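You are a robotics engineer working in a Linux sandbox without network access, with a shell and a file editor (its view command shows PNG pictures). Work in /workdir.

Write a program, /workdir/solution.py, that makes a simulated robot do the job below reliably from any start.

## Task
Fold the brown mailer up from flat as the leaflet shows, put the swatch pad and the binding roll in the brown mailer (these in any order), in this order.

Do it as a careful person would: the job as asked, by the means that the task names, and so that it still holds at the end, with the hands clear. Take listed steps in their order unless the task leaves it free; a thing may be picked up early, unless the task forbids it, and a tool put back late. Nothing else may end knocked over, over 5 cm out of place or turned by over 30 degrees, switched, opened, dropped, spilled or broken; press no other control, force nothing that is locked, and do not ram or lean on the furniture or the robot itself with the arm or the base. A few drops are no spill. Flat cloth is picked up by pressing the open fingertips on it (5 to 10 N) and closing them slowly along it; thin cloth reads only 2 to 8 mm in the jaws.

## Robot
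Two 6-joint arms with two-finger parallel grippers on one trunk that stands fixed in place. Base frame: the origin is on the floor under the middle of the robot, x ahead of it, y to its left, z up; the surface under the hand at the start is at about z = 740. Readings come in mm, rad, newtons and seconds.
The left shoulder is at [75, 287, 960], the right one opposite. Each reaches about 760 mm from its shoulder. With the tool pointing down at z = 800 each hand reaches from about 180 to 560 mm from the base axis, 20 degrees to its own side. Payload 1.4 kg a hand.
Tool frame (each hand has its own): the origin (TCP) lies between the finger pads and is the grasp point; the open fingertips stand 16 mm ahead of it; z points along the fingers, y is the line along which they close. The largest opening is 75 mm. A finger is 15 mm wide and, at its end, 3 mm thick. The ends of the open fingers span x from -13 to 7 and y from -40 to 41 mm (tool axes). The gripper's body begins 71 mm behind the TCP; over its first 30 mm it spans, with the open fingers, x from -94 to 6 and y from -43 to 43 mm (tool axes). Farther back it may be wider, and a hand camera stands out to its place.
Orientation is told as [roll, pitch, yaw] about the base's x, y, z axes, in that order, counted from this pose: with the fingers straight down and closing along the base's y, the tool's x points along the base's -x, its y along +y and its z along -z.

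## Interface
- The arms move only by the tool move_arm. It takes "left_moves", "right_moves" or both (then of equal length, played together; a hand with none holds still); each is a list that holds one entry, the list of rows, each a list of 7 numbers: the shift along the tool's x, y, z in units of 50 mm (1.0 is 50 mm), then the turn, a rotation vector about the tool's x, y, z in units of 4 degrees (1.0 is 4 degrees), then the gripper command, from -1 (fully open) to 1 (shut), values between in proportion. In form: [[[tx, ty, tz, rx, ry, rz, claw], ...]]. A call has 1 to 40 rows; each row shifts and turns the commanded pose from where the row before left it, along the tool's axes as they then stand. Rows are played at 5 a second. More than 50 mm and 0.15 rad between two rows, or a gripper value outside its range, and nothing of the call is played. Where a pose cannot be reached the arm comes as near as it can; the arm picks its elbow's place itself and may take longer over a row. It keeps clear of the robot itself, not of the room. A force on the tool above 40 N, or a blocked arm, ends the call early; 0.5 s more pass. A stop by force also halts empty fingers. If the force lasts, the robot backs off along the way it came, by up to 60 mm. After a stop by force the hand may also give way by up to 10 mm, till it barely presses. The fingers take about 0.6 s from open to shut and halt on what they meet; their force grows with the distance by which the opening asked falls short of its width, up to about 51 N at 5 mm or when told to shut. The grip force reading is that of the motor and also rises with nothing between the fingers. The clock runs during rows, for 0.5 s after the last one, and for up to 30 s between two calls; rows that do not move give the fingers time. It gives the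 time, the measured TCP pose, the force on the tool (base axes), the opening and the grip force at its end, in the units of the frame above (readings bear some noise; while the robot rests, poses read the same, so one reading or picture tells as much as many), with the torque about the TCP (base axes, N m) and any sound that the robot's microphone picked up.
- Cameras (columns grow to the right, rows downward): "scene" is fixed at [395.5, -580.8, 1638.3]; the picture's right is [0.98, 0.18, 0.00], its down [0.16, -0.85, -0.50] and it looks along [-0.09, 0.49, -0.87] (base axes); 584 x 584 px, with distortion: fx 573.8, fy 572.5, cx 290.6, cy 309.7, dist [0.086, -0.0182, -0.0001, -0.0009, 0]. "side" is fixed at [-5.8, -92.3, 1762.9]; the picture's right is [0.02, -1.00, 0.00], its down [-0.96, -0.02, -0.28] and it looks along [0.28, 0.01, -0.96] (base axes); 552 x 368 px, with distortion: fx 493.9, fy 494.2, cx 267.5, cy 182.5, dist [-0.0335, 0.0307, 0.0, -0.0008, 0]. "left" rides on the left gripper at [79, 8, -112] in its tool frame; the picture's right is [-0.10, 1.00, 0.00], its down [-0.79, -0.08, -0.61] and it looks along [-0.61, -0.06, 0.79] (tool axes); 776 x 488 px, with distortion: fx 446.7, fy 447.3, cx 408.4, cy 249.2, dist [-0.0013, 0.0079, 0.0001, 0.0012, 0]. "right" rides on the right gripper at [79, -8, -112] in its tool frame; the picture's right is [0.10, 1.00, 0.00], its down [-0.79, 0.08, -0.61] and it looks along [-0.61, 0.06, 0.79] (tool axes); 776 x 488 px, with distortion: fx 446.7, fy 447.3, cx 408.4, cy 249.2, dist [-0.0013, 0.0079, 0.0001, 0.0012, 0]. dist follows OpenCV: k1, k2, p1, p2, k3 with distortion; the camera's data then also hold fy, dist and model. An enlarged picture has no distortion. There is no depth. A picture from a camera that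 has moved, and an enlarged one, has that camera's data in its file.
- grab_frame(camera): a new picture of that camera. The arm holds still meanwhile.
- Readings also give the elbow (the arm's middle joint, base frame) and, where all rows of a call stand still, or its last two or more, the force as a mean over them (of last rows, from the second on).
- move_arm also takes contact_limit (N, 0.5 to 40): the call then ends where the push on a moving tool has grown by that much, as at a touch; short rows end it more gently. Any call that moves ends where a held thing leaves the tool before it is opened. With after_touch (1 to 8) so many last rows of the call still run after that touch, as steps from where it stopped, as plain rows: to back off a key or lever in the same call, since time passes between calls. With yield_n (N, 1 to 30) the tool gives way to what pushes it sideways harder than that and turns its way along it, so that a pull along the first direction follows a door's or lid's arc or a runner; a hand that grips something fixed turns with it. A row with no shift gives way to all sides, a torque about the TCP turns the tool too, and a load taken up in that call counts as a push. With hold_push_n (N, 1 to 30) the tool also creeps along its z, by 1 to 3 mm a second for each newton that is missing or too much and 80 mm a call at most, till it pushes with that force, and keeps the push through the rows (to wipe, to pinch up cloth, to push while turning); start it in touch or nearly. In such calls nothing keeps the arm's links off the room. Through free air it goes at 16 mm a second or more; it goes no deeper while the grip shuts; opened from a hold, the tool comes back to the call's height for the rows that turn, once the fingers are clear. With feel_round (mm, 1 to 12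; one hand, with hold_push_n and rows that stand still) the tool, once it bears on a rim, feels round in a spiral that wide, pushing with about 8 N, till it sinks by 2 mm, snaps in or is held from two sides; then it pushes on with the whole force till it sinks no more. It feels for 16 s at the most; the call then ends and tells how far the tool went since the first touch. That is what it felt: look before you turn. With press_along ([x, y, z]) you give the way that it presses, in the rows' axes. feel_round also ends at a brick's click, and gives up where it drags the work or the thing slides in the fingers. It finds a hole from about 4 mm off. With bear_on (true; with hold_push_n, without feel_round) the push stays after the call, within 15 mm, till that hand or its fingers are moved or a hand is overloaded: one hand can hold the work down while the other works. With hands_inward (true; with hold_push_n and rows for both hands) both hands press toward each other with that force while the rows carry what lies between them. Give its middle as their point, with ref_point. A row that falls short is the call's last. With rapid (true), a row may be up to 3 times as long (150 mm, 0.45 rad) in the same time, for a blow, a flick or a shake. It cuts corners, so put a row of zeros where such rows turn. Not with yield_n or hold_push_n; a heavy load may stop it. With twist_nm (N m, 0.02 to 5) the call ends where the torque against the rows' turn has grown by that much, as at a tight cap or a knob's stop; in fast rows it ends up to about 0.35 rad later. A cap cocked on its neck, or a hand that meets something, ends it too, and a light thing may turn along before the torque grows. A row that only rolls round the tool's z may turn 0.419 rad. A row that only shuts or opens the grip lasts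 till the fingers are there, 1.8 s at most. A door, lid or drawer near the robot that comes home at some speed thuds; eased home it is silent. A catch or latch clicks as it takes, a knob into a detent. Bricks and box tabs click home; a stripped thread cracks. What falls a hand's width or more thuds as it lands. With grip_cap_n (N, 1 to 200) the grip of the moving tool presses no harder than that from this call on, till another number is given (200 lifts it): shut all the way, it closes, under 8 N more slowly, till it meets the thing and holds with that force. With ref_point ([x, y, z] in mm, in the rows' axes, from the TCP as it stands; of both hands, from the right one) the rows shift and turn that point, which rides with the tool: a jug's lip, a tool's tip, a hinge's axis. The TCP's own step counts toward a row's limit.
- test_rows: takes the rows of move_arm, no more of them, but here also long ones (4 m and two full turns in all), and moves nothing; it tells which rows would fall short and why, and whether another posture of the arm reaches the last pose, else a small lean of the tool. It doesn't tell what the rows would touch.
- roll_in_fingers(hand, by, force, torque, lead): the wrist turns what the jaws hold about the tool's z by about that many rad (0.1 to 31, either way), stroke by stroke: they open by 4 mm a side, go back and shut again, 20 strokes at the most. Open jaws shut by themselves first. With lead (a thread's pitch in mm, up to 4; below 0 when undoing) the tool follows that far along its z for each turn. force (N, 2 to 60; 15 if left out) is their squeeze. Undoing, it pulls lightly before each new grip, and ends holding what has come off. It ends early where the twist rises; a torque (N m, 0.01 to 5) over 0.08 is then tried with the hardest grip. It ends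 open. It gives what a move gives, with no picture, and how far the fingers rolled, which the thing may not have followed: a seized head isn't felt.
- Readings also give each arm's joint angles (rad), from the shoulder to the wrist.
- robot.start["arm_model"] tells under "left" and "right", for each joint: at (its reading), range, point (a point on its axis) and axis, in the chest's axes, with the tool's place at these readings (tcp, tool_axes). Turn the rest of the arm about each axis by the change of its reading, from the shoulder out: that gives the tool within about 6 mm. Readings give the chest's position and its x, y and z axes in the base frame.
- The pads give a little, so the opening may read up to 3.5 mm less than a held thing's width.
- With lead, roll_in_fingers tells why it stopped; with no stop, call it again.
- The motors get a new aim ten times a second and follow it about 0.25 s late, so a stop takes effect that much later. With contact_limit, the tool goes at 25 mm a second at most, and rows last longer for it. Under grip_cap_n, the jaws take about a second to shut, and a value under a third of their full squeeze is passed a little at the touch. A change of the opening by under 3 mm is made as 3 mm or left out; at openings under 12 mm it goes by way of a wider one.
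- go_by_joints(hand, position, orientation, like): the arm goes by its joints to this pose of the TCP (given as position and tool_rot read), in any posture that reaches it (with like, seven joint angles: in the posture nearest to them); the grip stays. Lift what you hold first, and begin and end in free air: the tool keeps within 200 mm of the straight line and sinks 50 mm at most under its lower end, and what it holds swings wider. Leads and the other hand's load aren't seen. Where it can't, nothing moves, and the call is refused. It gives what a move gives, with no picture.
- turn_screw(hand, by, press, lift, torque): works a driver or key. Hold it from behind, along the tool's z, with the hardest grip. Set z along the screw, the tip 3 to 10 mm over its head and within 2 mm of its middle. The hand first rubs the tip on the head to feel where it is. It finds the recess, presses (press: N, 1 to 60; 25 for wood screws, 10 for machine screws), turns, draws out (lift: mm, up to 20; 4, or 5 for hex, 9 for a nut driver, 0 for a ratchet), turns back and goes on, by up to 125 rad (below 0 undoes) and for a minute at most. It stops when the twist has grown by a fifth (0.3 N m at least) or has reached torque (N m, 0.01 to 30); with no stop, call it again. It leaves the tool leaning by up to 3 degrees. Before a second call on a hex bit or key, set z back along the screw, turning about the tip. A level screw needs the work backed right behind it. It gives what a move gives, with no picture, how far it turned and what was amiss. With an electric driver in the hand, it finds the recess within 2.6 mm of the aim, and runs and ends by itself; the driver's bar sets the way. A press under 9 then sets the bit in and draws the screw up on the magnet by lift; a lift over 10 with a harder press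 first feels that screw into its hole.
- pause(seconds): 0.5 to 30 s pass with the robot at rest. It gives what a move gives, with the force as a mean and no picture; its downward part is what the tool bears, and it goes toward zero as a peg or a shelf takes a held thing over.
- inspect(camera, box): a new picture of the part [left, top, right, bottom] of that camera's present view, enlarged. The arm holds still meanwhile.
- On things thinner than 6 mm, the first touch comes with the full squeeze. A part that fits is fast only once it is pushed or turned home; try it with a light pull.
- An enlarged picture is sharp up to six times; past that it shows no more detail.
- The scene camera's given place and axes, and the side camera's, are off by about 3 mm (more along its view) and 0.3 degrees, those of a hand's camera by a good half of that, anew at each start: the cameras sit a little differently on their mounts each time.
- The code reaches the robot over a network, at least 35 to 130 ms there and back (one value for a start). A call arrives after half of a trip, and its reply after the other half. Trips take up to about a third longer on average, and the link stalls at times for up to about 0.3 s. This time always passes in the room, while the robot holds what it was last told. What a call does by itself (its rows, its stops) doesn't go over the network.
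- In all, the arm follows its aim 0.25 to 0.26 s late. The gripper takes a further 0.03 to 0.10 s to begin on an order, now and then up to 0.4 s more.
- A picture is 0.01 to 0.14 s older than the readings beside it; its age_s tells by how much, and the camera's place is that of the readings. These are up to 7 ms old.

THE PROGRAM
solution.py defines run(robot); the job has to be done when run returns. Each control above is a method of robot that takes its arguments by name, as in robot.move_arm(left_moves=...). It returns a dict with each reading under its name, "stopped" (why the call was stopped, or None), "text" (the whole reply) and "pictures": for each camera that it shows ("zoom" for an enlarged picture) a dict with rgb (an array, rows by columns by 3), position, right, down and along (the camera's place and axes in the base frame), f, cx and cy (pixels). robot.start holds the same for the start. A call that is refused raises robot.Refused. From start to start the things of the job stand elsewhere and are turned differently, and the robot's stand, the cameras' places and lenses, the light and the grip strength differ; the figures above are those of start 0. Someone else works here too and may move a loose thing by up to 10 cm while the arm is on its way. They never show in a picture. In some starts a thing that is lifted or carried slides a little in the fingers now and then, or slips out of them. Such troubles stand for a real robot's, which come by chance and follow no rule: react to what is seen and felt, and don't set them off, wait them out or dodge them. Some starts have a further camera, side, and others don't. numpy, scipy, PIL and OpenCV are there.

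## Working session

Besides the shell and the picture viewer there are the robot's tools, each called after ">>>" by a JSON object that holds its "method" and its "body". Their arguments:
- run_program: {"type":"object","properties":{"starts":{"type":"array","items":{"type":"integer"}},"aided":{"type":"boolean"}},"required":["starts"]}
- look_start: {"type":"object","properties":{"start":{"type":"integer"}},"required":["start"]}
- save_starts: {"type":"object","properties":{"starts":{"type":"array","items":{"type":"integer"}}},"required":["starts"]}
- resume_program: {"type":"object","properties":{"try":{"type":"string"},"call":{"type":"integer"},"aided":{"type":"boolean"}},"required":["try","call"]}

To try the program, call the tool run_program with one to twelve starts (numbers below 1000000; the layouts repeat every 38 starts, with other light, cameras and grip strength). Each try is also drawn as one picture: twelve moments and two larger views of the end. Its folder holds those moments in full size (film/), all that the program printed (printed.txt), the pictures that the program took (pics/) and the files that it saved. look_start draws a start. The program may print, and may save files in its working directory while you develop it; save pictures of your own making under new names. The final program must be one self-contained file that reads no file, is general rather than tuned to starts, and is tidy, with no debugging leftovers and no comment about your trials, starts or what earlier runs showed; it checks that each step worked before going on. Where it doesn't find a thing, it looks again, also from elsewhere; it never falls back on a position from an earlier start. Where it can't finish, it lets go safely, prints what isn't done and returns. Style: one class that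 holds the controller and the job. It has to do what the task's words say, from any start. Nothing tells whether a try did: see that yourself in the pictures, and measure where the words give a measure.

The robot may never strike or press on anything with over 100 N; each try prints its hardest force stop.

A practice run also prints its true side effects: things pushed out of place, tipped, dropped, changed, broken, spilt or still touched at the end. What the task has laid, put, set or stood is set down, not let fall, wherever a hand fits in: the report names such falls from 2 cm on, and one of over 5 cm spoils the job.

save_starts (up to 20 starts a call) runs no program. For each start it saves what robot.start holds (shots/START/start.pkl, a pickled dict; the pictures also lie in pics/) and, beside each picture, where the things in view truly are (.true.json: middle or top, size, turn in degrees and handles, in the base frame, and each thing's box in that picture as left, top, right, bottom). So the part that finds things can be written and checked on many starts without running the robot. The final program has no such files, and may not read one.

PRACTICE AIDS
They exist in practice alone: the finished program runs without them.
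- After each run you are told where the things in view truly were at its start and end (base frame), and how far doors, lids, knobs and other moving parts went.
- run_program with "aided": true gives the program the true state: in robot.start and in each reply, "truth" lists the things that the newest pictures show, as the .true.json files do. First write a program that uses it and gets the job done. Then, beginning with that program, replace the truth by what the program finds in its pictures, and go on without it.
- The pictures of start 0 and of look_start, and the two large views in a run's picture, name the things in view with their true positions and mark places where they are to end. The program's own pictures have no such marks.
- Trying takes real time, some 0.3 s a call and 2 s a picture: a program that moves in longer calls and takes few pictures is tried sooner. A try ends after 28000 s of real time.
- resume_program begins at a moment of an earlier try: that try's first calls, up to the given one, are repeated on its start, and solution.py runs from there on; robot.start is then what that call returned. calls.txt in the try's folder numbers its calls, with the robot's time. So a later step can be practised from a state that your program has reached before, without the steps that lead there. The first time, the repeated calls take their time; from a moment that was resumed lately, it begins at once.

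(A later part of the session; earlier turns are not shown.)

```bash
cd /workdir; cat src/d_job.py
```

```text
    # ---- Trying and checking

    def round_lid(self, hand, start, end):
        """The steps that lead a hand from one step to another, clear of a standing lid."""
        def aside(step):
            u, v, z = step.point
            return [self.within_reach(hand, step._replace(point=vec(u - 12 * (u < 20), out, z)))
                    for out in np.arange(v + 60, 280, 60) if u > -60]

        if self.angles.get('back', 0) < 45:
            return [end]
        return [*aside(start), *aside(end)[::-1], end]

    def fly(self, hand, step):
        """Brings an empty hand from anywhere to a step, or as near to it as it reaches."""
        _, axes, mirror = self.frame(hand)
        here = Step(self.tip(hand), axes.T @ self.aim[hand][1] @ mirror)
        self.travel(hand, *self.round_lid(hand, here, self.within_reach(hand, step)))

    def park(self, hand):
        self.travel(hand, self.within_reach(hand, OVERVIEW))

    def review(self, hand, crease=''):
        """Looks at the mailer from where that crease shows best, and parks the hand."""
        walls = [wall for wall in WALL_VIEWS if wall in crease and self.angles.get(wall, 0) > 45]
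        self.park(hand)
        for wall in walls:
            self.travel(hand, self.within_reach(hand, WALL_VIEWS[wall]))
        self.look(hand, *[crease] * bool(crease), anywhere=True)
        if walls:
            self.park(hand)

    def withdraw(self, hand):
        """Lets go, and draws the hand back along its fingers and up."""
        self.holding.pop(hand, None)
        if self.reading[f'{hand}_finger_force'] > 5 and self.width(hand) > 2:
            self.grip(hand, min(self.width(hand) + 14, JAWS), grip_cap_n=200)
        origin, axes, _ = self.frame(hand)
        for back, height in ((45, 70), (25, 120)):
            point = self.tip(hand) - back * self.aim[hand][1][:, 2] @ axes
            with suppress(Trouble):
                self.move(hand, Step(np.maximum(point, (-999, -999, height)), speed=15),
                          grip_cap_n=200)

    def recover(self):
        """Takes both hands out of the work, the one that holds it last."""
        for hand in sorted(HANDS, key=self.holding.__contains__):
            with suppress(Trouble):
                if hand in self.holding or self.tip(hand)[2] < 125 or self.tip(hand)[0] > 0:
                    self.withdraw(hand)
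                self.fly(hand, OVERVIEW)

    def hold(self, hand, name):
        """Pins the mailer's floor to the table, and draws the mailer home if it has wandered."""
        step = HOLDS[name]
        if self.holding.get(hand) == name and self.near_home():
            return
        self.unhold()
        self.travel(hand, Step(step.point + (-30, 10, 85), step.turn, step.opening))
        if self.land(hand, Step(step.point, step.turn)) > 15:
            raise Trouble('the fingers do not come down on the floor of the mailer')
        if not self.near_home():
            self.slide({hand: Step(self.tip(hand), step.turn)}, self.home)
        point, push = self.tip(hand), step.push + 8 * UP
        for _ in range(4):
            self.move(hand, Step(point, push=push, rows=3))
            self.note('hold')
            lacking = -step.push[2] - self.bearing(hand)
            if -8 < lacking < 2:
                break
            push = push - np.clip(lacking, -4, 6) * UP
        self.holding[hand] = name

    def near_home(self):
        return np.linalg.norm((self.pose - self.home) * (1, 1, 3)) < 24

    def unhold(self):
        for hand in list(self.holding):
            origin, axes, _ = self.frame(hand)
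            place, turn = self.aim[hand]
            point = (place + turn @ TIP - origin) @ axes
            self.move(hand, Step(point, rows=4), Step(point + 8 * UP, speed=5),
                      Step(point + (-30, 10, 85)))
            del self.holding[hand]
            self.park(hand)

    def touch_up(self, hand, action, crease, least, hold=None):
        """Folds a crease by an action, unless it is seen to stand at that angle at least."""
        if hold:
            self.hold(OTHER[hand], hold)
        self.review(hand, crease)
        if self.angles[crease] < least:
            action(hand, crease)
            self.review(hand, crease)

    def bend(self, hand, action, crease, least, hold=None):
        self.touch_up(hand, action, crease, least, hold)
        if self.angles[crease] < least:
            raise Trouble(f'the crease of the {crease} panel does not stay folded')

    # ---- Front and back wall

    def crease_wall(self, hand, wall):
        """Breaks a wall's crease: one finger stands by the crease, the other lifts the rim."""
        s, v, lean, height = (1, 115, -7, 55.5) if wall == 'back' else (-1, 65, 0, 58)
        rest = np.radians(max(self.angles.get(wall, 0), 0))
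        span, rim = 7 + height * np.cos(rest), height * np.sin(rest)
        level, gap = np.degrees(np.arctan2(rim, span)) + 2.5, np.hypot(span, rim) + 5.5
        spot, offset, held = vec(s * 57, v, CARD + 2), np.zeros(3), OTHER[hand] in self.holding

        def step(roll, squeeze=0, push=(0, 0), above=0, slid=0):
            turn = tool(-90, -s * roll, lean)
            return Step(spot + offset + (s * slid, 0, 0) - above * turn[:, 2] * (1, 0, 1), turn,
                        gap - squeeze, (-s * push[0], 0, -push[1]),
                        (0, -s * (gap - min(squeeze, 7) - slid) / 2, 16), rows=3)

        def standing():
            return self.tip(hand, (0, -s * self.width(hand) / 2, 16))

        def regulated(down, wanted):
            return down + np.clip(wanted - self.bearing(hand), -5, 5)

        def feel_for_rim(down):
            """Dips the far finger bit by bit till it catches; gives the roll and the opening."""
            catches, stood, enough = [], standing(), 2 + held + min(rim // 2.5, 2)
            for roll in np.arange(level, level - 13, -1.3):
                pinch, stood = step(roll, 17, (0, down)), stood if held else standing()
                self.move(hand, step(roll, 0, (0, down)), pinch, pinch._replace(rows=2),
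                          grip_cap_n=10)
                self.note(f'probe{roll:.1f} {standing()}')
                caught = self.width(hand) * (self.width(hand) > pinch.opening + 5
                                             and self.reading[f'{hand}_finger_force'] > 4)
                catches += [caught] * bool(caught)
                if s * (standing() - stood)[0] > 5 + 2 * min(len(catches), 2):
                    return roll, 0
                if len(catches) == enough or 0 < caught < max(catches or [0]) - 1.2:
                    break
            return roll, caught

        self.travel(hand, step(level, above=80))
        self.look(hand)
        spots = cycle((60, 55, 62, 57))
        for _ in range(7):
            self.move(hand, step(level, above=12), step(level)._replace(speed=4),
                      step(level, 0, (0, 10)))
            down = 10 + np.clip(0.8 * (23 - self.bearing(hand)), -5, 14)
            self.move(hand, step(level, 0, (0, down)))
            self.note(f'down {level:.0f} {standing()}')
            stood, down = standing(), regulated(down, 23)
            placed = abs(spot - stood)[0] < 2.5 and abs(spot - stood)[1] < 6
            if placed:
                first, caught = feel_for_rim(down)
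                if caught > height:
                    break
                spot[0] = stood[0] - 4 * s if caught else s * next(spots)
            self.move(hand, Step(self.tip(hand), None, self.width(hand) + 3, rows=3),
                      Step(self.tip(hand) + 12 * UP, speed=6))
            offset += 0.8 * (spot - stood) * (1, 1, 0)
            if placed and not held:
                self.move(hand, step(level, above=80))
                self.look(hand)
        else:
            raise Trouble(f'the finger does not catch the rim of the {wall} wall')
        offset[0] -= s * (gap - 7 - caught)
        rolls = np.arange(first, 40, 4.5)
        for count, roll in enumerate([*rolls[:4], *rolls[3:]]):
            lift = step(roll, gap - 42, (6 + s / 2, regulated(down, 26)),
                        slid=gap - 7 - self.width(hand))
            if self.width(hand) < 47 or self.room(hand, [lift]) < 8:
                break
            firm = count > 3 and (held or self.width(hand) < 57)
            self.move(hand, lift, grip_cap_n=27 if firm else min(13 + 1.3 * count, 18))
            self.note(f'roll{roll:.0f} {standing()}')
            down = -lift.push[2]
        slipped = self.width(hand) < 47 and roll < 37
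        self.wait(4)
        self.move(hand, step(roll - 4.5, 0, (0, 6)), step(15, 0, (0, 3)), step(15, above=80))
        self.grip(hand, JAWS, grip_cap_n=200)
        if slipped:
            raise Trouble(f'the rim of the {wall} wall slips off the finger')
        self.angles[wall] = 14

    def crease_front_wall(self):
        if not self.near_home():
            self.place_blank()
        self.touch_up('left', self.crease_wall, 'front', 17)

    def overfold(self, hand, wall, v):
        """Presses a wall on till its ears bear on the blank, and waits till its crease has set."""
        s = 1 if wall == 'back' else -1
        _, axes, mirror = self.frame(hand)
        turn = axes.T @ self.aim[hand][1] @ mirror
        for angle, force in ((136, 6), (142, 8), (146, 10), (149, 12), (149, 12)):
            u, _, z = self.tip(hand)
            if np.degrees(np.arctan2(z, s * u - 64)) > 143:
                break
            radius = np.clip(np.hypot(u - 64 * s, z), 34, 54)
            point = touch([wall], {wall: angle}, (s * (64 + radius), v), turn)
            outward, _, normal = fold({wall: angle})[wall][0].T
            self.move(hand, Step(point, push=force * normal + s * outward * (44 - radius) / 4,
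                                 speed=3, rows=3))
            self.note(f'over{angle}')
        self.wait(15)
        self.angles.update({wall: 88, **{f'{side} {wall} ear': -20 - 8 * s for side in HANDS}})

    def lift_lid(self, hand, wall):
        """Takes the lid's wing between the open fingers and swings the back wall up with it."""
        def under(angle, push=2, out=0, above=0):
            # Wall angle, the tool's yaw, roll and twist.
            yaw, roll, twist = blend(angle, [(10, 57, 68, 10), (35, 44, 76, 25), (50, 32, 75, 38),
                                             (70, 20, 68, 52), (90, 14, 62, 65), (120, 15, 62, 72)])
            turn, shift = fold({wall: angle})[wall]
            return Step(turn @ (183 - out / 2, 142 + out, 0) + shift + above * UP,
                        tool(yaw, roll) @ spin((0, 0, twist)), JAWS, push * turn[:, 2],
                        (5.5, JAWS / 2, -24), 12)

        first = max(self.angles[wall] - 10, 9.5)
        self.travel(hand, under(first, 0, 50, 80))
        above = max(self.land(hand, under(first, 0, 48)) + 3.5, 0)
        self.note(f'land {above:.1f}')
        self.move(hand, under(first, 0, 48, above)._replace(rows=3), under(first, 0, 0, above))
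        self.note('under')
        self.move(hand, *map(under, np.linspace(first + 8, 120, 12)))
        self.note('lift')
        self.wait(4)
        self.move(hand, *(under(angle, 0) for angle in range(110, 50, -10)), under(55, 0, 55))
        self.angles[wall] = 60
        self.travel(hand, self.within_reach(hand, BESIDE_LID))

    @staticmethod
    def behind_back_wall(angle, push=1.5, out=0):
        # Wall angle, the tool's yaw, roll and lean, the spot of the card under the tip.
        *turn, u, v = blend(angle, [(55, 47, 50, 0, 184, 108), (70, 30, 45, 0, 195, 108),
                                    (90, 10, 30, 5, 190, 102), (110, -20, 22, 8, 150, 80),
                                    (125, -55, 22, 10, 112, 62), (132, -70, 22, 10, 108, 60)])
        turn, normal = tool(*turn), fold({'back': angle})['back'][0][:, 2]
        point = touch(['back', 'lid', 'left wing'], {'back': angle}, (u, v), turn)
        return Step(point + (0, out, 0), turn, 0, push * normal, speed=12)

    def push_back_wall(self, hand, last):
        """Gets behind the lid from the side, and pushes the back wall up by it."""
        behind, first = self.behind_back_wall, min(self.angles['back'] - 6, 72)
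        self.travel(hand, self.within_reach(hand, BESIDE_LID), behind(first, 0, 48))
        self.move(hand, behind(first, 0),
                  *map(behind, np.linspace(first + 5, last, int(last - first) // 5)))

    def leave_back_wall(self, hand, first):
        self.move(hand, *(self.behind_back_wall(angle, 0) for angle in range(first, 70, -5)),
                  self.behind_back_wall(75, 0, 62))
        self.travel(hand, self.within_reach(hand, BESIDE_LID))

    def raise_back_wall(self, hand, wall):
        self.push_back_wall(hand, 132)
        self.overfold(hand, wall, 60)
        self.leave_back_wall(hand, 140)
        self.park(hand)
        self.unhold()

    def square_back_wall(self, hand, wall):
        """Pushes the back wall upright again, so that its ears sink below the sides' tops."""
        self.push_back_wall(hand, 92)
        self.follow(hand, *[[self.behind_back_wall(96)]] * 3)
        self.wait(8)
        self.leave_back_wall(hand, 90)
        self.angles[wall] = 85

    @staticmethod
    def behind_front_wall(angle, push=5):
        turn, normal = tool(-90, -20, 31), fold({'front': angle})['front'][0][:, 2]
        return Step(touch(['front'], {'front': angle}, (-108, 67), turn), turn, 0, push * normal,
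                    speed=10)

    def leave_front_wall(self, hand, first):
        """Lets the front wall spring back slowly, and takes the hand away."""
        steps = [self.behind_front_wall(angle, 0) for angle in range(first, 69, -10)]
        self.move(hand, *steps, self.within_reach(hand, Step((-95, 90, 100), steps[0].turn)))

    def lift_front_wall(self, hand, wall):
        """Slides one of the open fingertips under the front wall's rim and swings the wall up."""
        def tip_at(u, z, push=(0, 0, 0), **more):
            return Step(vec(u, 67, z), tool(-78, -35, 34), JAWS, vec(*push), (0, -JAWS / 2, 16),
                        10, **more)

        def under(angle, push=5):
            u, z = blend(angle, [(10, -116, low), (20, -111, low + 5), (35, -103, 23), (52, -91, 35),
                                 (70, -79, 41), (90, -64, 44), (105, -53, 42)])
            return tip_at(u, z, push * fold({wall: max(angle, 45)})[wall][0][:, 2])

        self.travel(hand, tip_at(-130, 90))
        low = max(self.land(hand, tip_at(-134, 0)), -1) + 3
        self.note(f'land {low:.1f}')
        self.move(hand, tip_at(-134, low + 5, rows=3), tip_at(-122, low + 1)._replace(speed=4),
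                  under(10, 2)._replace(rows=3))
        self.note('under')
        self.follow(hand, *([under(angle) for angle in range(last - 15, last + 1, 5)]
                            for last in (25, 45, 65, 85, 105)))
        self.wait(4)
        self.move(hand, *(under(angle, 0) for angle in range(100, 49, -10)), tip_at(-112, 50),
                  tip_at(-112, 90))
        self.angles[wall] = 60

    def get_behind_front_wall(self, hand):
        step = self.behind_front_wall(min(self.angles['front'] - 10, 62), 0)
        self.travel(hand, self.within_reach(hand, Step((-95, 90, 100), step.turn, 0)))
        self.move(hand, drawn_back(step, 0, 25), step)

    def raise_front_wall(self, hand, wall):
        self.get_behind_front_wall(hand)
        self.follow(hand, *([self.behind_front_wall(last - back) for back in (15, 10, 5, 0)]
                            for last in (80, 100, 115, 130)))
        self.overfold(hand, wall, 67)
        self.leave_front_wall(hand, 140)

    def square_front_wall(self, hand, wall):
        """Pushes the front wall upright again, so that its ears sink below the sides' tops."""
        self.get_behind_front_wall(hand)
        self.follow(hand, [self.behind_front_wall(80, 0), self.behind_front_wall(97, 3)],
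                    *[[self.behind_front_wall(97, 3)]] * 2)
        self.wait(8)
        self.leave_front_wall(hand, 90)
        self.angles[wall] = 85

    def square(self, wall, least):
        action = self.square_back_wall if wall == 'back' else self.square_front_wall
        self.mend('left', action, wall, least, 'left side')

    # ---- Ears

    def turn_ear_in(self, hand, wall, hold):
        if self.angles[wall] < 78:
            self.square(wall, 78)
        self.bend(hand, self.fold_ear, f'{hand} {wall} ear', 70, hold)

    def fold_ear(self, hand, name):
        wall = name.split()[1]
        ear, s, table = f'left {wall} ear', 1 if wall == 'back' else -1, EAR_PATHS[hand, wall]

        def on_ear(angle, push=3):
            *turn, along, up = blend(angle, table)
            turn, angles = tool(*turn), {wall: self.angles[wall], ear: angle}
            return Step(touch([ear], angles, (s * (64 + up), 100 + along), turn), turn, 0,
                        push * fold(angles)[ear][0][:, 2], speed=10)

        first = np.clip(self.angles[name] - 16, -52, table[0][0])
        self.travel(hand, drawn_back(on_ear(first, 0), *((95, 25) if wall == 'back' else (35, 60))))
        if wall == 'back':
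            self.look(hand)
        self.move(hand, drawn_back(on_ear(first, 0), 30, 10), on_ear(first, 0))
        self.note('behind')
        self.follow(hand, *([on_ear(last - 12), on_ear(last)] for last in range(-12, 140, 24)),
                    [on_ear(146)], [on_ear(153)], [on_ear(155)])
        self.wait(12)
        self.note('held')
        end = on_ear(72, 0)
        self.move(hand, *(on_ear(angle, 0) for angle in (145, 130, 115, 100, 85)), end,
                  drawn_back(end, 50, 10), self.within_reach(hand, drawn_back(end, 75, 35)))
        self.angles[name] = 90

    # ---- Side walls

    def side_step(self, hand, v, z, roll, opening, finger=0, push=(0, 0), shift=0, **more):
        """A step across a side wall, with the least lean toward the robot that the reach allows."""
        for lean in range(20, 52, 3):
            u = -15 + (lean - 14) / 2
            if self.room(hand, [Step((u, *spot), tool(0, 0, lean))
                                for spot in ((92, 66), (92, 10), (66, 66))]) > 15:
                break
        return Step(vec(u + shift, v, z + 5.5 * np.sin(np.radians(lean))), tool(0, roll, lean),
                    opening, vec(0, *push), (0, finger * opening / 2, 16), **more)

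    def raise_side(self, hand, outer):
        """Bends a side up off the table by its rim, gets a finger under it and swings it up."""
        def step(v, z, roll, *push, **more):
            return self.side_step(hand, v, z, roll, JAWS, 1, push or (0, 0), **more)

        self.travel(hand, step(225, 90, 12))
        self.look(hand)
        table = max(self.land(hand, step(236, 0, 12)), -3)
        self.move(hand, step(236, table, 12, 0, -6))
        for _ in range(4):
            self.move(hand, step(225, table, 12, -11, -7, speed=2, rows=3))
            self.note(f'rim {table:.1f}')
            if abs(self.bearing(hand) - 7) < 3:
                break
            table += (self.bearing(hand) - 7) / 5
        low = self.tip(hand)[2]
        for z in (4, 12, 22, 31, 38, 43, 47, 50, 53, 56):
            self.move(hand, step(163 + np.sqrt(62 ** 2 - z ** 2), table + z, 12,
                                 -max(9 - z / 16, 6.5), 0, rows=2))
            self.note(f'lift{z}')
            if self.tip(hand)[2] > low + 45.5:
                break
        self.wait(4)
        self.note('held')
        self.move(hand, step(222, 42, 20, speed=8), step(245, 35, 38, speed=10))
        self.note('free')
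        table = self.level[hand] = self.land(hand, step(240, 0, 38))
        self.move(hand, step(238, table + 4, 38, rows=3), step(214, table + 4, 38, -2, 0, speed=4))
        self.note(f'under {table:.1f}')
        if self.tip(hand, (0, JAWS / 2, 16))[1] > 219:
            self.move(hand, step(238, table + 5, 38, speed=6))
            raise Trouble('the finger does not get under the side')
        self.move(hand, *(step(v, table + z, 38, speed=8)
                          for v, z in ((211, 14), (195, 33), (176, 58), (143, 73), (104, 78))))
        self.note('up')
        self.wait(5)
        self.move(hand, step(150, 78, 38, speed=12), step(215, 60, 38, speed=14), step(235, 95, 38))
        self.angles.update({outer: 44, f'{hand} top': 10, f'{hand} inner': 4})

    def trace(self, hand, finger, *path):
        """Leads a fingertip across a side: each entry is its v and z, roll, opening and push."""
        for v, z, roll, opening, *push in path:
            self.move(hand, self.side_step(hand, v, z, roll, opening, finger, push, speed=7, rows=3))
            self.note(f'{v},{z:.0f}')

    def crease_top(self, hand):
        """Pushes a side upright, feels up it for its narrow top strip and presses that over."""
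        step = partial(self.side_step, hand)
        self.travel(hand, step(230, 92, 40, 13, 1))
        self.move(hand, step(205, 55, 45, 13, -1))
        self.trace(hand, -1, (160, 50, 42, 13, -1, 0), (128, 56, 36, 13, -2, 0))
        for z in np.arange(61, 71, 3) + self.level[hand]:
            self.trace(hand, -1, (108, z, 20, 13, -1, 0), (103, z, 15, 13, -8, -5))
            if self.tip(hand)[1] < 98:
                break
            self.trace(hand, -1, (100, z - 3, 10, 13, -7, -14), (98, z - 5, 5, 13, -4, -18))
            self.wait(4)
            self.note('held')
        self.trace(hand, -1, (110, 76, 15, 13, 0, 0), (175, 85, 25, 13, 0, 0))

    def roll_side(self, hand):
        """Pushes a side upright between the open fingertips and rolls its inner wall over."""
        step = partial(self.side_step, hand)
        self.move(hand, step(185, 115, 45, self.opening[hand], -1), step(175, 66, 50, 66, -1, rows=4))
        self.trace(hand, -1, (150, 66, 50, 66, 0, 0), (122, 74, 50, 64, -1, 0),
                   (104, 77, 50, 57, -2, 0), (86, 76, 46, 50, -3, 0), (68, 70, 34, 45, -4, -1),
                   (67, 59, 22, 43, -3, -4), (69, 43, 12, 37, -2, -4), (73, 30, 0, 33, -1, -2),
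                   (85, 23, 0, 22, 0, 0))

    def pinch_side(self, hand):
        """Squeezes a side shut and draws its inner wall down, so that the tabs enter the slots."""
        for z in (18, 13, 11):
            self.move(hand, Step(self.tip(hand), push=-8 * UP, rows=2))
            self.grip(hand, 0, grip_cap_n=200)
            self.wait(1)
            self.note('pinch')
            if self.width(hand) < 11:
                break
            self.move(hand, Step(self.tip(hand), rows=2))
            self.grip(hand, self.width(hand) + 11)
            self.move(hand, self.side_step(hand, 99, z, 0, self.opening[hand], speed=5, rows=2))
        if not 6 < self.width(hand) < 11:
            raise Trouble('the side is not between the fingers')
        clicks = self.clicks
        self.move(hand, Step(self.tip(hand), rows=2))
        self.grip(hand, 13)
        self.grip(hand, 6.5, grip_cap_n=26)
        self.note('regrip')
        for cap in (26, 22, 19, 17, 15, 13):
            if self.clicks >= clicks + 2 or self.tip(hand)[2] < 13:
                break
            self.move(hand, Step(self.tip(hand), push=-28 * UP, rows=3), grip_cap_n=cap)
            self.note(f'slide{cap}')
        self.move(hand, Step(self.tip(hand), rows=3))
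        self.grip(hand, 26, grip_cap_n=200)
        self.move(hand, self.side_step(hand, 100, 78, 0, 26))

    def press_side(self, hand, shift):
        step = partial(self.side_step, hand, shift=shift)
        self.move(hand, step(100, 78, 0, 0, rows=4))
        self.land(hand, step(99, 62, 0, 0))
        for force in (14, 22):
            self.move(hand, Step(self.tip(hand), push=-force * UP, rows=3))
            self.note(f'press{force}')
        self.move(hand, step(99.5, 66, 0, 0, rows=3), step(100, 82, 0, 0))

    def close_side(self, hand):
        """Rolls a side shut and presses it down till both its tabs have clicked home."""
        self.hold(OTHER[hand], f'{hand} side')
        self.review(hand)
        if self.angles.get(f'{hand} inner', 0) < 45:
            self.crease_top(hand)
        if self.clicks < 2:
            self.angles.update({f'{hand} outer': 50, f'{hand} top': 37, f'{hand} inner': 70})
            self.roll_side(hand)
            self.pinch_side(hand)
            self.press_side(hand, 0)
            if self.clicks == 1:
                self.press_side(hand, 25)
            self.move(hand, self.side_step(hand, 130, 130, 10, 0))
            self.park(hand)
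        if self.clicks < 2:
            raise Trouble(f'the tabs of the {hand} side do not click home')
        self.angles.update({f'{hand} {panel}': 90 for panel in ('outer', 'top', 'inner')},
                           front=88, back=88)
        self.review(hand)
```

```bash
cd /workdir; cat src/e_pack.py
```

```text
    # ---- Finding and carrying the things

    def right_step(self, point, yaw, roll, lean, opening, **more):
        """A step of the right hand, for a point and a yaw in the base frame."""
        origin, axes, _ = self.frame('right')
        return Step((point - origin) @ axes, tool(self.pose[2] - yaw, roll, lean), opening, **more)

    def grasp(self, name, pose, lean, twist=0, roll=0, slack=12):
        """The step at which the open fingers of the right hand stand round a thing at a pose."""
        _, width, height = THINGS[name]
        level = TABLE + height / 2 + 1 + CARD * self.in_box(pose) + abs(roll) / 2
        return self.right_step(vec(*pose[:2], level), pose[2] + twist, roll, lean, width + slack,
                               ref=(0, 0, 8))

    def in_box(self, pose):
        u, v, _ = (pose - self.pose) @ spin((0, 0, self.pose[2]))
        return abs(u) < 50 and abs(v) < 85

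    def glance(self, names, centre, far):
        """Notes where the right hand now sees these things; gives the view and the scores."""
        view, scores = self.sight('right', self.shoot('right')), {}
        for name, least in names.items():
            pose, scores[name] = seek_thing(view, name, centre, far)
            self.saw(name, pose, scores[name])
            if scores[name] > least:
                self.things[name] = pose
        return view, scores

    def find_things(self, names, least_views=1):
        """Looks over the table and into the mailer till these things are found; gives the views."""
        stands = [self.right_step(vec(x, self.pose[1] - far, TABLE + 170), yaw, 0, lean, JAWS)
                  for x, far, yaw, lean in LOOKOUTS]
        stands.insert(2 if self.angles else len(stands), BOX_VIEW)
        best, views = dict.fromkeys(names, 0.3), []
        for stand in stands:
            self.fly('right', stand)
            view, scores = self.glance(best, (390, self.pose[1] - 220), 310)
            best = {name: max(best[name], scores[name]) for name in names}
            views.append(view)
            if min(best.values()) > 0.6 and len(views) >= least_views:
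                break
        for name in names:
            if best[name] <= 0.3:
                raise Trouble(f'the {name} is not to be seen')
        return views

    def footprint(self, name):
        return moved(FOOTPRINTS[name], self.things[name])

    def surroundings(self, but=None):
        """Points on all that stands up from the table, but for one thing."""
        card = card_points(self.pose, self.angles)
        return cKDTree(np.vstack(
            [card[card[:, 2] > TABLE + 8], piled(self.berth, (15, 35, 55))]
            + [piled(self.footprint(name), (12, THINGS[name][2])) for name in THINGS if name != but]))

    def strain(self, hand, step, around, pose=None):
        """How near the hand comes to its reach, the chest or anything else, at and over a step."""
        balls, radii = hand_balls(step.opening)
        place, turn = self.target(hand, step, pose)
        room = min(self.margin(hand, place + up * UP, turn) for up in (0, 85))
        chest, flange = chest_gap(place, turn), place - turn @ WRIST_TO_TCP
        outward = (flange - self.shoulder(hand)) * (1, 1, 0)
        centres = np.vstack([place + balls @ turn.T, flange + 25 * outward / np.linalg.norm(outward)])
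        near = around.query(piled(centres, (0, 30, 60, 85)), distance_upper_bound=66)[0]
        gaps = vec(room / 2, chest, (near.reshape(4, -1) - (*radii, WRIST_MOTOR)).min())
        return (np.maximum(16 - gaps, 0) ** 2).sum() + 1000 * (room < 10 or chest < 3)

    def rate_spots(self, name, poses, taken, margin=22):
        """How badly a thing would fit at each pose, between these points and the table's edges."""
        points = np.array([moved(FOOTPRINTS[name][::2], pose) for pose in poses])
        slack = np.minimum(taken.query(points + 12 * UP, distance_upper_bound=margin)[0],
                           inset(self.table, points)).min(1)
        return np.maximum(margin - slack, 0) ** 2

    def free_spots(self, name, wish, needed, *wanted):
        """The poses near a wished place at which a thing is out of the way, each with its cost."""
        poses = lattice((220, 10), (220, 10), (90, 30)) + (*wish[:2], 30)
        poses = poses[(poses[:, 0] > 215) & (poses[:, 2] < 120)
                      & (np.linalg.norm(poses[:, :2] - self.shoulder('right')[:2], axis=1) < 540)]
        costs = (np.linalg.norm(poses[:, :2] - wish[:2], axis=1) / 3
                 + 2.5 * self.rate_spots(name, poses, self.surroundings(name)))
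        for weight, area in zip((4, 0.4), (needed, *wanted)):
            costs += weight * self.rate_spots(name, poses, cKDTree(area + 12 * UP), 16)
        return [(costs[best], poses[best]) for best in costs.argsort()[:250]]

    def box_spots(self, name):
        """Poses for a thing in the mailer, each with its cost; the roll goes in the far half."""
        spots = lattice((6, 6), (50 if name == PAD else 8, 8), (60, 15))
        spots += (-3, 0 if name == PAD else 50, 30)
        poses = spots @ spin((0, 0, self.pose[2])).T + self.pose
        costs = self.rate_spots(name, poses, self.surroundings(name))
        return [(costs[best], poses[best]) for best in costs.argsort()[:150]]

    def plan_carry(self, name, spots):
        """The least awkward way to one of the spots: the hand's lean, its grip and the goal."""
        def strain(*how):
            cost = self.strain('right', self.grasp(name, *how), around)
            return cost if cost < 1000 else np.inf

        around, pose, plans = self.surroundings(name), self.things[name], []
        grips = list(product((0, -180), (0, -12, 12), (21, 13)) if name == PAD
                     else product(range(-60, 121, 15), [0], (21, 13)))
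        for lean in (-21, -12, 0, 12, 21, 29, 36):
            takes = [strain(pose, lean, twist, roll, slack) + 5 * (abs(roll) + 21 - slack)
                     + max(abs(pose[2] + twist - 30) - 80, 0) ** 2 / 4
                     for twist, roll, slack in grips]
            puts = [cost + strain(goal, lean) for cost, goal in spots]
            plans.append((min(takes) + min(puts) + max(lean, -3 * lean), lean,
                          grips[np.argmin(takes)], spots[np.argmin(puts)][1]))
        cost, *plan = min(plans)
        self.note(f'plan {cost:.0f} {plan}')
        if cost == np.inf:
            raise Trouble(f'the {name} is out of reach')
        return plan

    def approach(self, name, find_spots):
        """Brings the open hand over a thing; gives the steps that take and put it, and the goal."""
        for _ in range(4):
            lean, grip, goal = self.plan_carry(name, find_spots())
            believed = self.things[name]
            self.fly('right', drawn_back(self.grasp(name, believed, min(lean, 15), grip[0], 0, 21), 80, 10))
            if self.glance({name: 0.4}, believed, 120)[1][name] <= 0.4:
                self.find_things([name])
                continue
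            change = self.things[name] - believed
            change[2] = (change[2] + 90) % 180 - 90 if name == PAD else 0
            if np.linalg.norm(change) < 15:
                pose = vec(*self.things[name][:2], believed[2] + change[2])
                return self.grasp(name, pose, lean, *grip), self.grasp(name, goal, lean), goal
        raise Trouble(f'the hand does not get over the {name}')

    def check_grip(self, name):
        if not 20 < self.width('right') < THINGS[name][1] + 8:
            raise Trouble(f'the {name} is not between the fingers')

    def set_down(self, step):
        """Lowers what the right hand holds till it stands, lets go and draws the hand away."""
        step = step._replace(opening=None, speed=15)
        higher = self.land('right', step, 34, carrying=True)
        self.note(f'down {higher:.0f}')
        if higher > 27:
            raise Trouble('something is in the way')
        self.grip('right', self.width('right') + 12, grip_cap_n=200)
        self.move('right', drawn_back(step, 0, 40)._replace(speed=10), drawn_back(step, 0, 75))

    def carry(self, name, find_spots, height):
        """Takes a thing, lifts it that high, sets it down at a spot and looks if it lies there."""
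        take, put, goal = self.approach(name, find_spots)
        start, end = (drawn_back(step, 0, height)._replace(opening=0) for step in (take, put))
        there, back = self.round_lid('right', start, end), self.round_lid('right', end, start)
        self.move('right', drawn_back(take, 0, 40), take._replace(speed=8), take)
        self.note('at')
        if self.tip('right', take.ref)[2] > take.point[2] + 9 or self.bearing('right') > 20:
            raise Trouble(f'the fingers have come down on the {name}')
        self.grip('right', 0, grip_cap_n=25)
        self.note('grip')
        self.check_grip(name)
        try:
            self.move('right', start._replace(speed=12), carrying=True)
            self.travel('right', *there, carrying=True)
            self.note('over')
            self.check_grip(name)
            if self.in_box(goal):
                self.look('right')
            self.set_down(put)
        except Trouble:
            if self.opening['right'] == 0 and self.width('right') > 20:
                self.move('right', Step(vec(*self.tip('right')[:2], start.point[2])), carrying=True)
                self.travel('right', *back, carrying=True)
                self.set_down(take)
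            raise
        self.things[name] = goal * (1, 1, name == PAD)
        self.move('right', self.within_reach('right', drawn_back(put, 60, 40)))
        if self.glance({name: 0.3}, goal, 40)[1][name] <= 0.3:
            raise Trouble(f'the {name} is not where it was put')

    def try_carry(self, name, find_spots, height):
        """Carries a thing, or finds it again after a mishap; tells whether it has slipped away."""
        try:
            self.carry(name, find_spots, height)
        except Trouble as trouble:
            self.note(f'TROUBLE {trouble}')
            slipped = self.opening['right'] == 0 and self.width('right') < 20
            self.grip('right', JAWS, grip_cap_n=200)
            self.withdraw('right')
            self.find_things([name])
            return slipped
        return False

    # ---- Making room

    def way_to(self, goal):
        """The poses through which the mailer slides to a goal."""
        length = np.linalg.norm((goal - self.pose) * (1, 1, 3))
        return np.linspace(self.pose, goal, int(length / 15) + 2)[1:]

    def drawback(self, pose):
        """How badly a pose suits the folding, the way there included."""
        x, y, yaw = pose
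        way = np.linspace(self.pose, pose, 4)[1:]
        reach = ((x - 417) / 14) ** 2 + ((y - 130) / 95) ** 4 + ((yaw - 8.5 - y / 70) / 4) ** 2
        clutter = (nearness(HIGH_SWEEP, pose, self.clutter, 15).sum()
                   + sum(nearness(BLANK, each, self.clutter, 8).sum() for each in way))
        overhang = np.maximum(12 - inset(self.table, moved(FOOTING, pose)), 0)
        in_the_way = sum(any(nearness(area, each, self.footprint(name), 9).any() for area, each
                             in zip((BLANK, BLANK, LOW_SWEEP, SIDE_SWEEP), (*way, pose)))
                         for name in THINGS)
        return (reach + clutter / 25 + (overhang ** 2).sum() / 30 + in_the_way
                + np.linalg.norm((pose - self.pose) * (1, 1, 3)) / 300)

    def clear_way(self, needed, *wanted):
        """Moves the things off a needed area, and off a wanted one too if there is room."""
        for name in [*THINGS] * 3:
            def spots():
                return self.free_spots(name, self.things[name], needed, *wanted)

            blocking = cKDTree(needed).query(self.footprint(name))[0].min() < 8
            if blocking and not self.in_box(self.things[name]) and spots()[0][0] < 700:
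                self.try_carry(name, spots, 42)

    def slide(self, steps, goal):
        """Slides the mailer to a pose under the fingertips that stand on it at these steps."""
        pushes, way = {}, self.way_to(goal)
        for hand, step in steps.items():
            course = self.target(hand, step, goal)[0] - self.target(hand, step)[0]
            pushes[hand] = 3 * course @ self.frame(hand)[1] / max(np.linalg.norm(course), 8) - 8 * UP
        for leg in ([self.pose], *np.array_split(way, len(way) // 4 + 1), [goal] * 3, [goal] * 3):
            orders = {hand: [] for hand in steps}
            for pose in leg:
                self.settle(pose)
                for hand, step in steps.items():
                    orders[hand] += self.straight(hand, [step._replace(push=pushes[hand])])
            self.play(orders)
            self.note('slid')
            for hand, step in steps.items():
                pushes[hand] += np.clip(self.bearing(hand) - 20, 0, 8) * UP
                if (self.pose == goal).all():
                    pushes[hand] += np.clip(self.lack(hand, step) * (1, 1, 0), -3, 3)

    def drag(self, goal):
        """Drags the flat blank to a pose with the shut fingers of both hands."""
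        around = self.surroundings()
        options = [Step(vec(*spot, CARD + lean / 10), tool(yaw, 0, lean), 0) for spot in DRAG_SPOTS
                   for yaw in (0, -30, -60, -90) for lean in (10, 22, 34)]

        def awkwardness(hand, step):
            return sum(self.strain(hand, step, around, pose) - step.point[1] / 10 + 500 * (
                inset(self.table, self.frame(hand, pose)[0] + self.frame(hand, pose)[1] @ step.point)
                < 15) for pose in (self.pose, goal))

        steps = {hand: min(options, key=partial(awkwardness, hand)) for hand in HANDS}
        self.note(f'drag {goal} {[(s.point, round(awkwardness(h, s))) for h, s in steps.items()]}')
        self.play({hand: self.swing(hand, drawn_back(step, 0, 75)) for hand, step in steps.items()})
        steps = {hand: drawn_back(step, 0, self.land(hand, step)) for hand, step in steps.items()}
        self.slide(steps, goal)
        self.play({hand: self.straight(hand, [step._replace(push=-5 * UP, rows=2),
                                              drawn_back(step, 0, 12)._replace(speed=6),
                                              drawn_back(step, 0, 80)])
                   for hand, step in steps.items()})
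        self.play({hand: self.swing(hand, self.within_reach(hand, OVERVIEW)) for hand in HANDS})
        self.look('left', anywhere=True)

    def make_room(self):
        """Learns where everything is, and brings the blank to where both hands can fold it."""
        views = self.survey()
        self.park('left')
        views += self.find_things(THINGS, 3)
        self.table, self.clutter, self.berth = map_table(
            views, np.vstack([moved(BLANK.data, self.pose), *map(self.footprint, THINGS)]))

    def place_blank(self):
        for attempt in range(5):
            goal = min(lattice((21, 7), (120, 10), (5, 2.5)) + (410, 135, 10.5), key=self.drawback)
            self.note(f'pose {self.pose} {self.drawback(self.pose):.1f} goal {goal} {self.drawback(goal):.1f}')
            if self.drawback(self.pose) < self.drawback(goal) + 1.2 + attempt:
                self.home = self.pose
                self.clear_way(moved(LOW_SWEEP.data, self.pose), moved(SIDE_SWEEP.data, self.pose))
                return self.park('right')
            way = [moved(BLANK.data, pose) for pose in self.way_to(goal)]
            self.clear_way(np.vstack([*way, moved(LOW_SWEEP.data, goal)]),
                           moved(SIDE_SWEEP.data, goal))
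            self.drag(goal)
        raise Trouble('the blank does not follow the fingers')

    # ---- The job

    def clear_right_side(self):
        self.hold('left', 'right side')
        self.find_things(THINGS)
        self.clear_way(moved(SIDE_SWEEP.data, self.pose), moved(PACKING_ROOM, self.packing_pose()))
        self.fly('right', OVERVIEW)

    def packing_pose(self):
        return np.minimum(self.pose, (432, 115, 90))

    def hand_over(self):
        """Slides the box to where the right hand reaches into it, and takes the left hand away."""
        self.home = self.packing_pose()
        if not self.near_home():
            self.clear_way(moved(PACKING_ROOM, self.home))
            self.fly('right', Step((-70, 330, 150), OVERVIEW.turn))
            self.hold('left', 'packing' if self.in_box(self.things[ROLL]) else 'right side')
        self.unhold()
        self.review('left')
        self.travel('left', self.within_reach('left', Step((-70, 310, 170), OVERVIEW.turn)))
        self.review('right')

    def pack(self, name):
        """Puts a thing in the mailer; from an awkward place, by way of a handier one."""
        def spots():
            handy = self.free_spots(name, self.pose - (60, 230, 0), card_points(self.pose, self.angles))
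            return self.box_spots(name) + [(cost + 400 * 3 ** attempt, pose) for cost, pose in handy]

        for attempt in range(6):
            slipped = self.try_carry(name, spots, 90)
            if self.in_box(self.things[name]) and not (slipped and attempt < 3):
                return
            self.fly('right', OVERVIEW)
            self.review('right')
            self.hand_over()
        raise Trouble(f'the {name} does not get into the mailer')

    def check_contents(self):
        """Looks from above whether both things lie in the mailer, and packs what does not."""
        self.fly('right', BOX_VIEW)
        scores = self.glance(dict.fromkeys(THINGS, 0.3), self.pose, 110)[1]
        for name in THINGS:
            if scores[name] <= 0.3:
                self.find_things([name])
            if not self.in_box(self.things[name]):
                self.pack(name)
        self.fly('right', BOX_VIEW)

    def steps(self):
        bend, mend = partial(partial, self.bend), partial(partial, self.mend)
        return {
            'finding the mailer and the things': self.make_room,
            'placing the blank': self.place_blank,
            'creasing the front wall': self.crease_front_wall,
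            'creasing the back wall': partial(self.touch_up, 'left', self.crease_wall, 'back', 11, 'back'),
            'lifting the lid': bend('left', self.lift_lid, 'back', 45, 'back'),
            'raising the back wall': bend('left', self.raise_back_wall, 'back', 80, 'back'),
            'lifting the front wall': bend('right', self.lift_front_wall, 'front', 40, 'front'),
            'raising the front wall': bend('right', self.raise_front_wall, 'front', 78, 'right ears'),
            **{f'folding the {hand} {wall} ear in': partial(self.turn_ear_in, hand, wall, hold)
               for hand, hold in (('right', 'right ears'), ('left', 'left side'))
               for wall in ('back', 'front')},
            **{f'squaring the {wall} wall': partial(self.square, wall, 84) for wall in ('back', 'front')},
            'raising the left side': bend('left', self.raise_side, 'left outer', 25, 'left side'),
            'locking the left side': partial(self.close_side, 'left'),
            'making room for the right side': self.clear_right_side,
            **{f'checking the {ear}': mend('right', self.fold_ear, ear, 76, 'right side')
               for ear in ('right back ear', 'right front ear')},
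            'raising the right side': bend('right', self.raise_side, 'right outer', 25, 'right side'),
            'locking the right side': partial(self.close_side, 'right'),
            'bringing the box into reach': self.hand_over,
            **{f'packing the {name}': partial(self.pack, name) for name in THINGS},
            'checking the contents': self.check_contents}

    def persist(self, step, attempts=12):
        """Tries a step a few times; after a mishap the hands let go and look afresh."""
        self.clicks = 0
        for attempt in range(attempts):
            try:
                if attempt:
                    self.recover()
                    if self.table is not None:
                        self.review(HANDS[attempt % 2 == 0])
                return step()
            except (Trouble, self.robot.Refused) as trouble:
                self.note(f'TROUBLE {trouble}')
                reason = trouble
        raise Trouble(reason)

    def mend(self, *how):
        """Touches a crease up if that can be done; the job goes on either way."""
        try:
            self.persist(partial(self.touch_up, *how), 2)
        except Trouble:
            self.recover()
            self.review('left')

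    def work(self):
        """Does the job's steps in their order, and tells which are left if one fails."""
        steps = self.steps()
        try:
            for name, step in list(steps.items()):
                self.persist(step)
                del steps[name]
        except Trouble as trouble:
            print(f'Stopped: {trouble}. Not done: {"; ".join(steps)}.')
            self.recover()

    def stages(self):
        return [partial(self.persist, step) for step in self.steps().values()]

    def note(self, text):
        pass

    def saw(self, *a):
        pass
```

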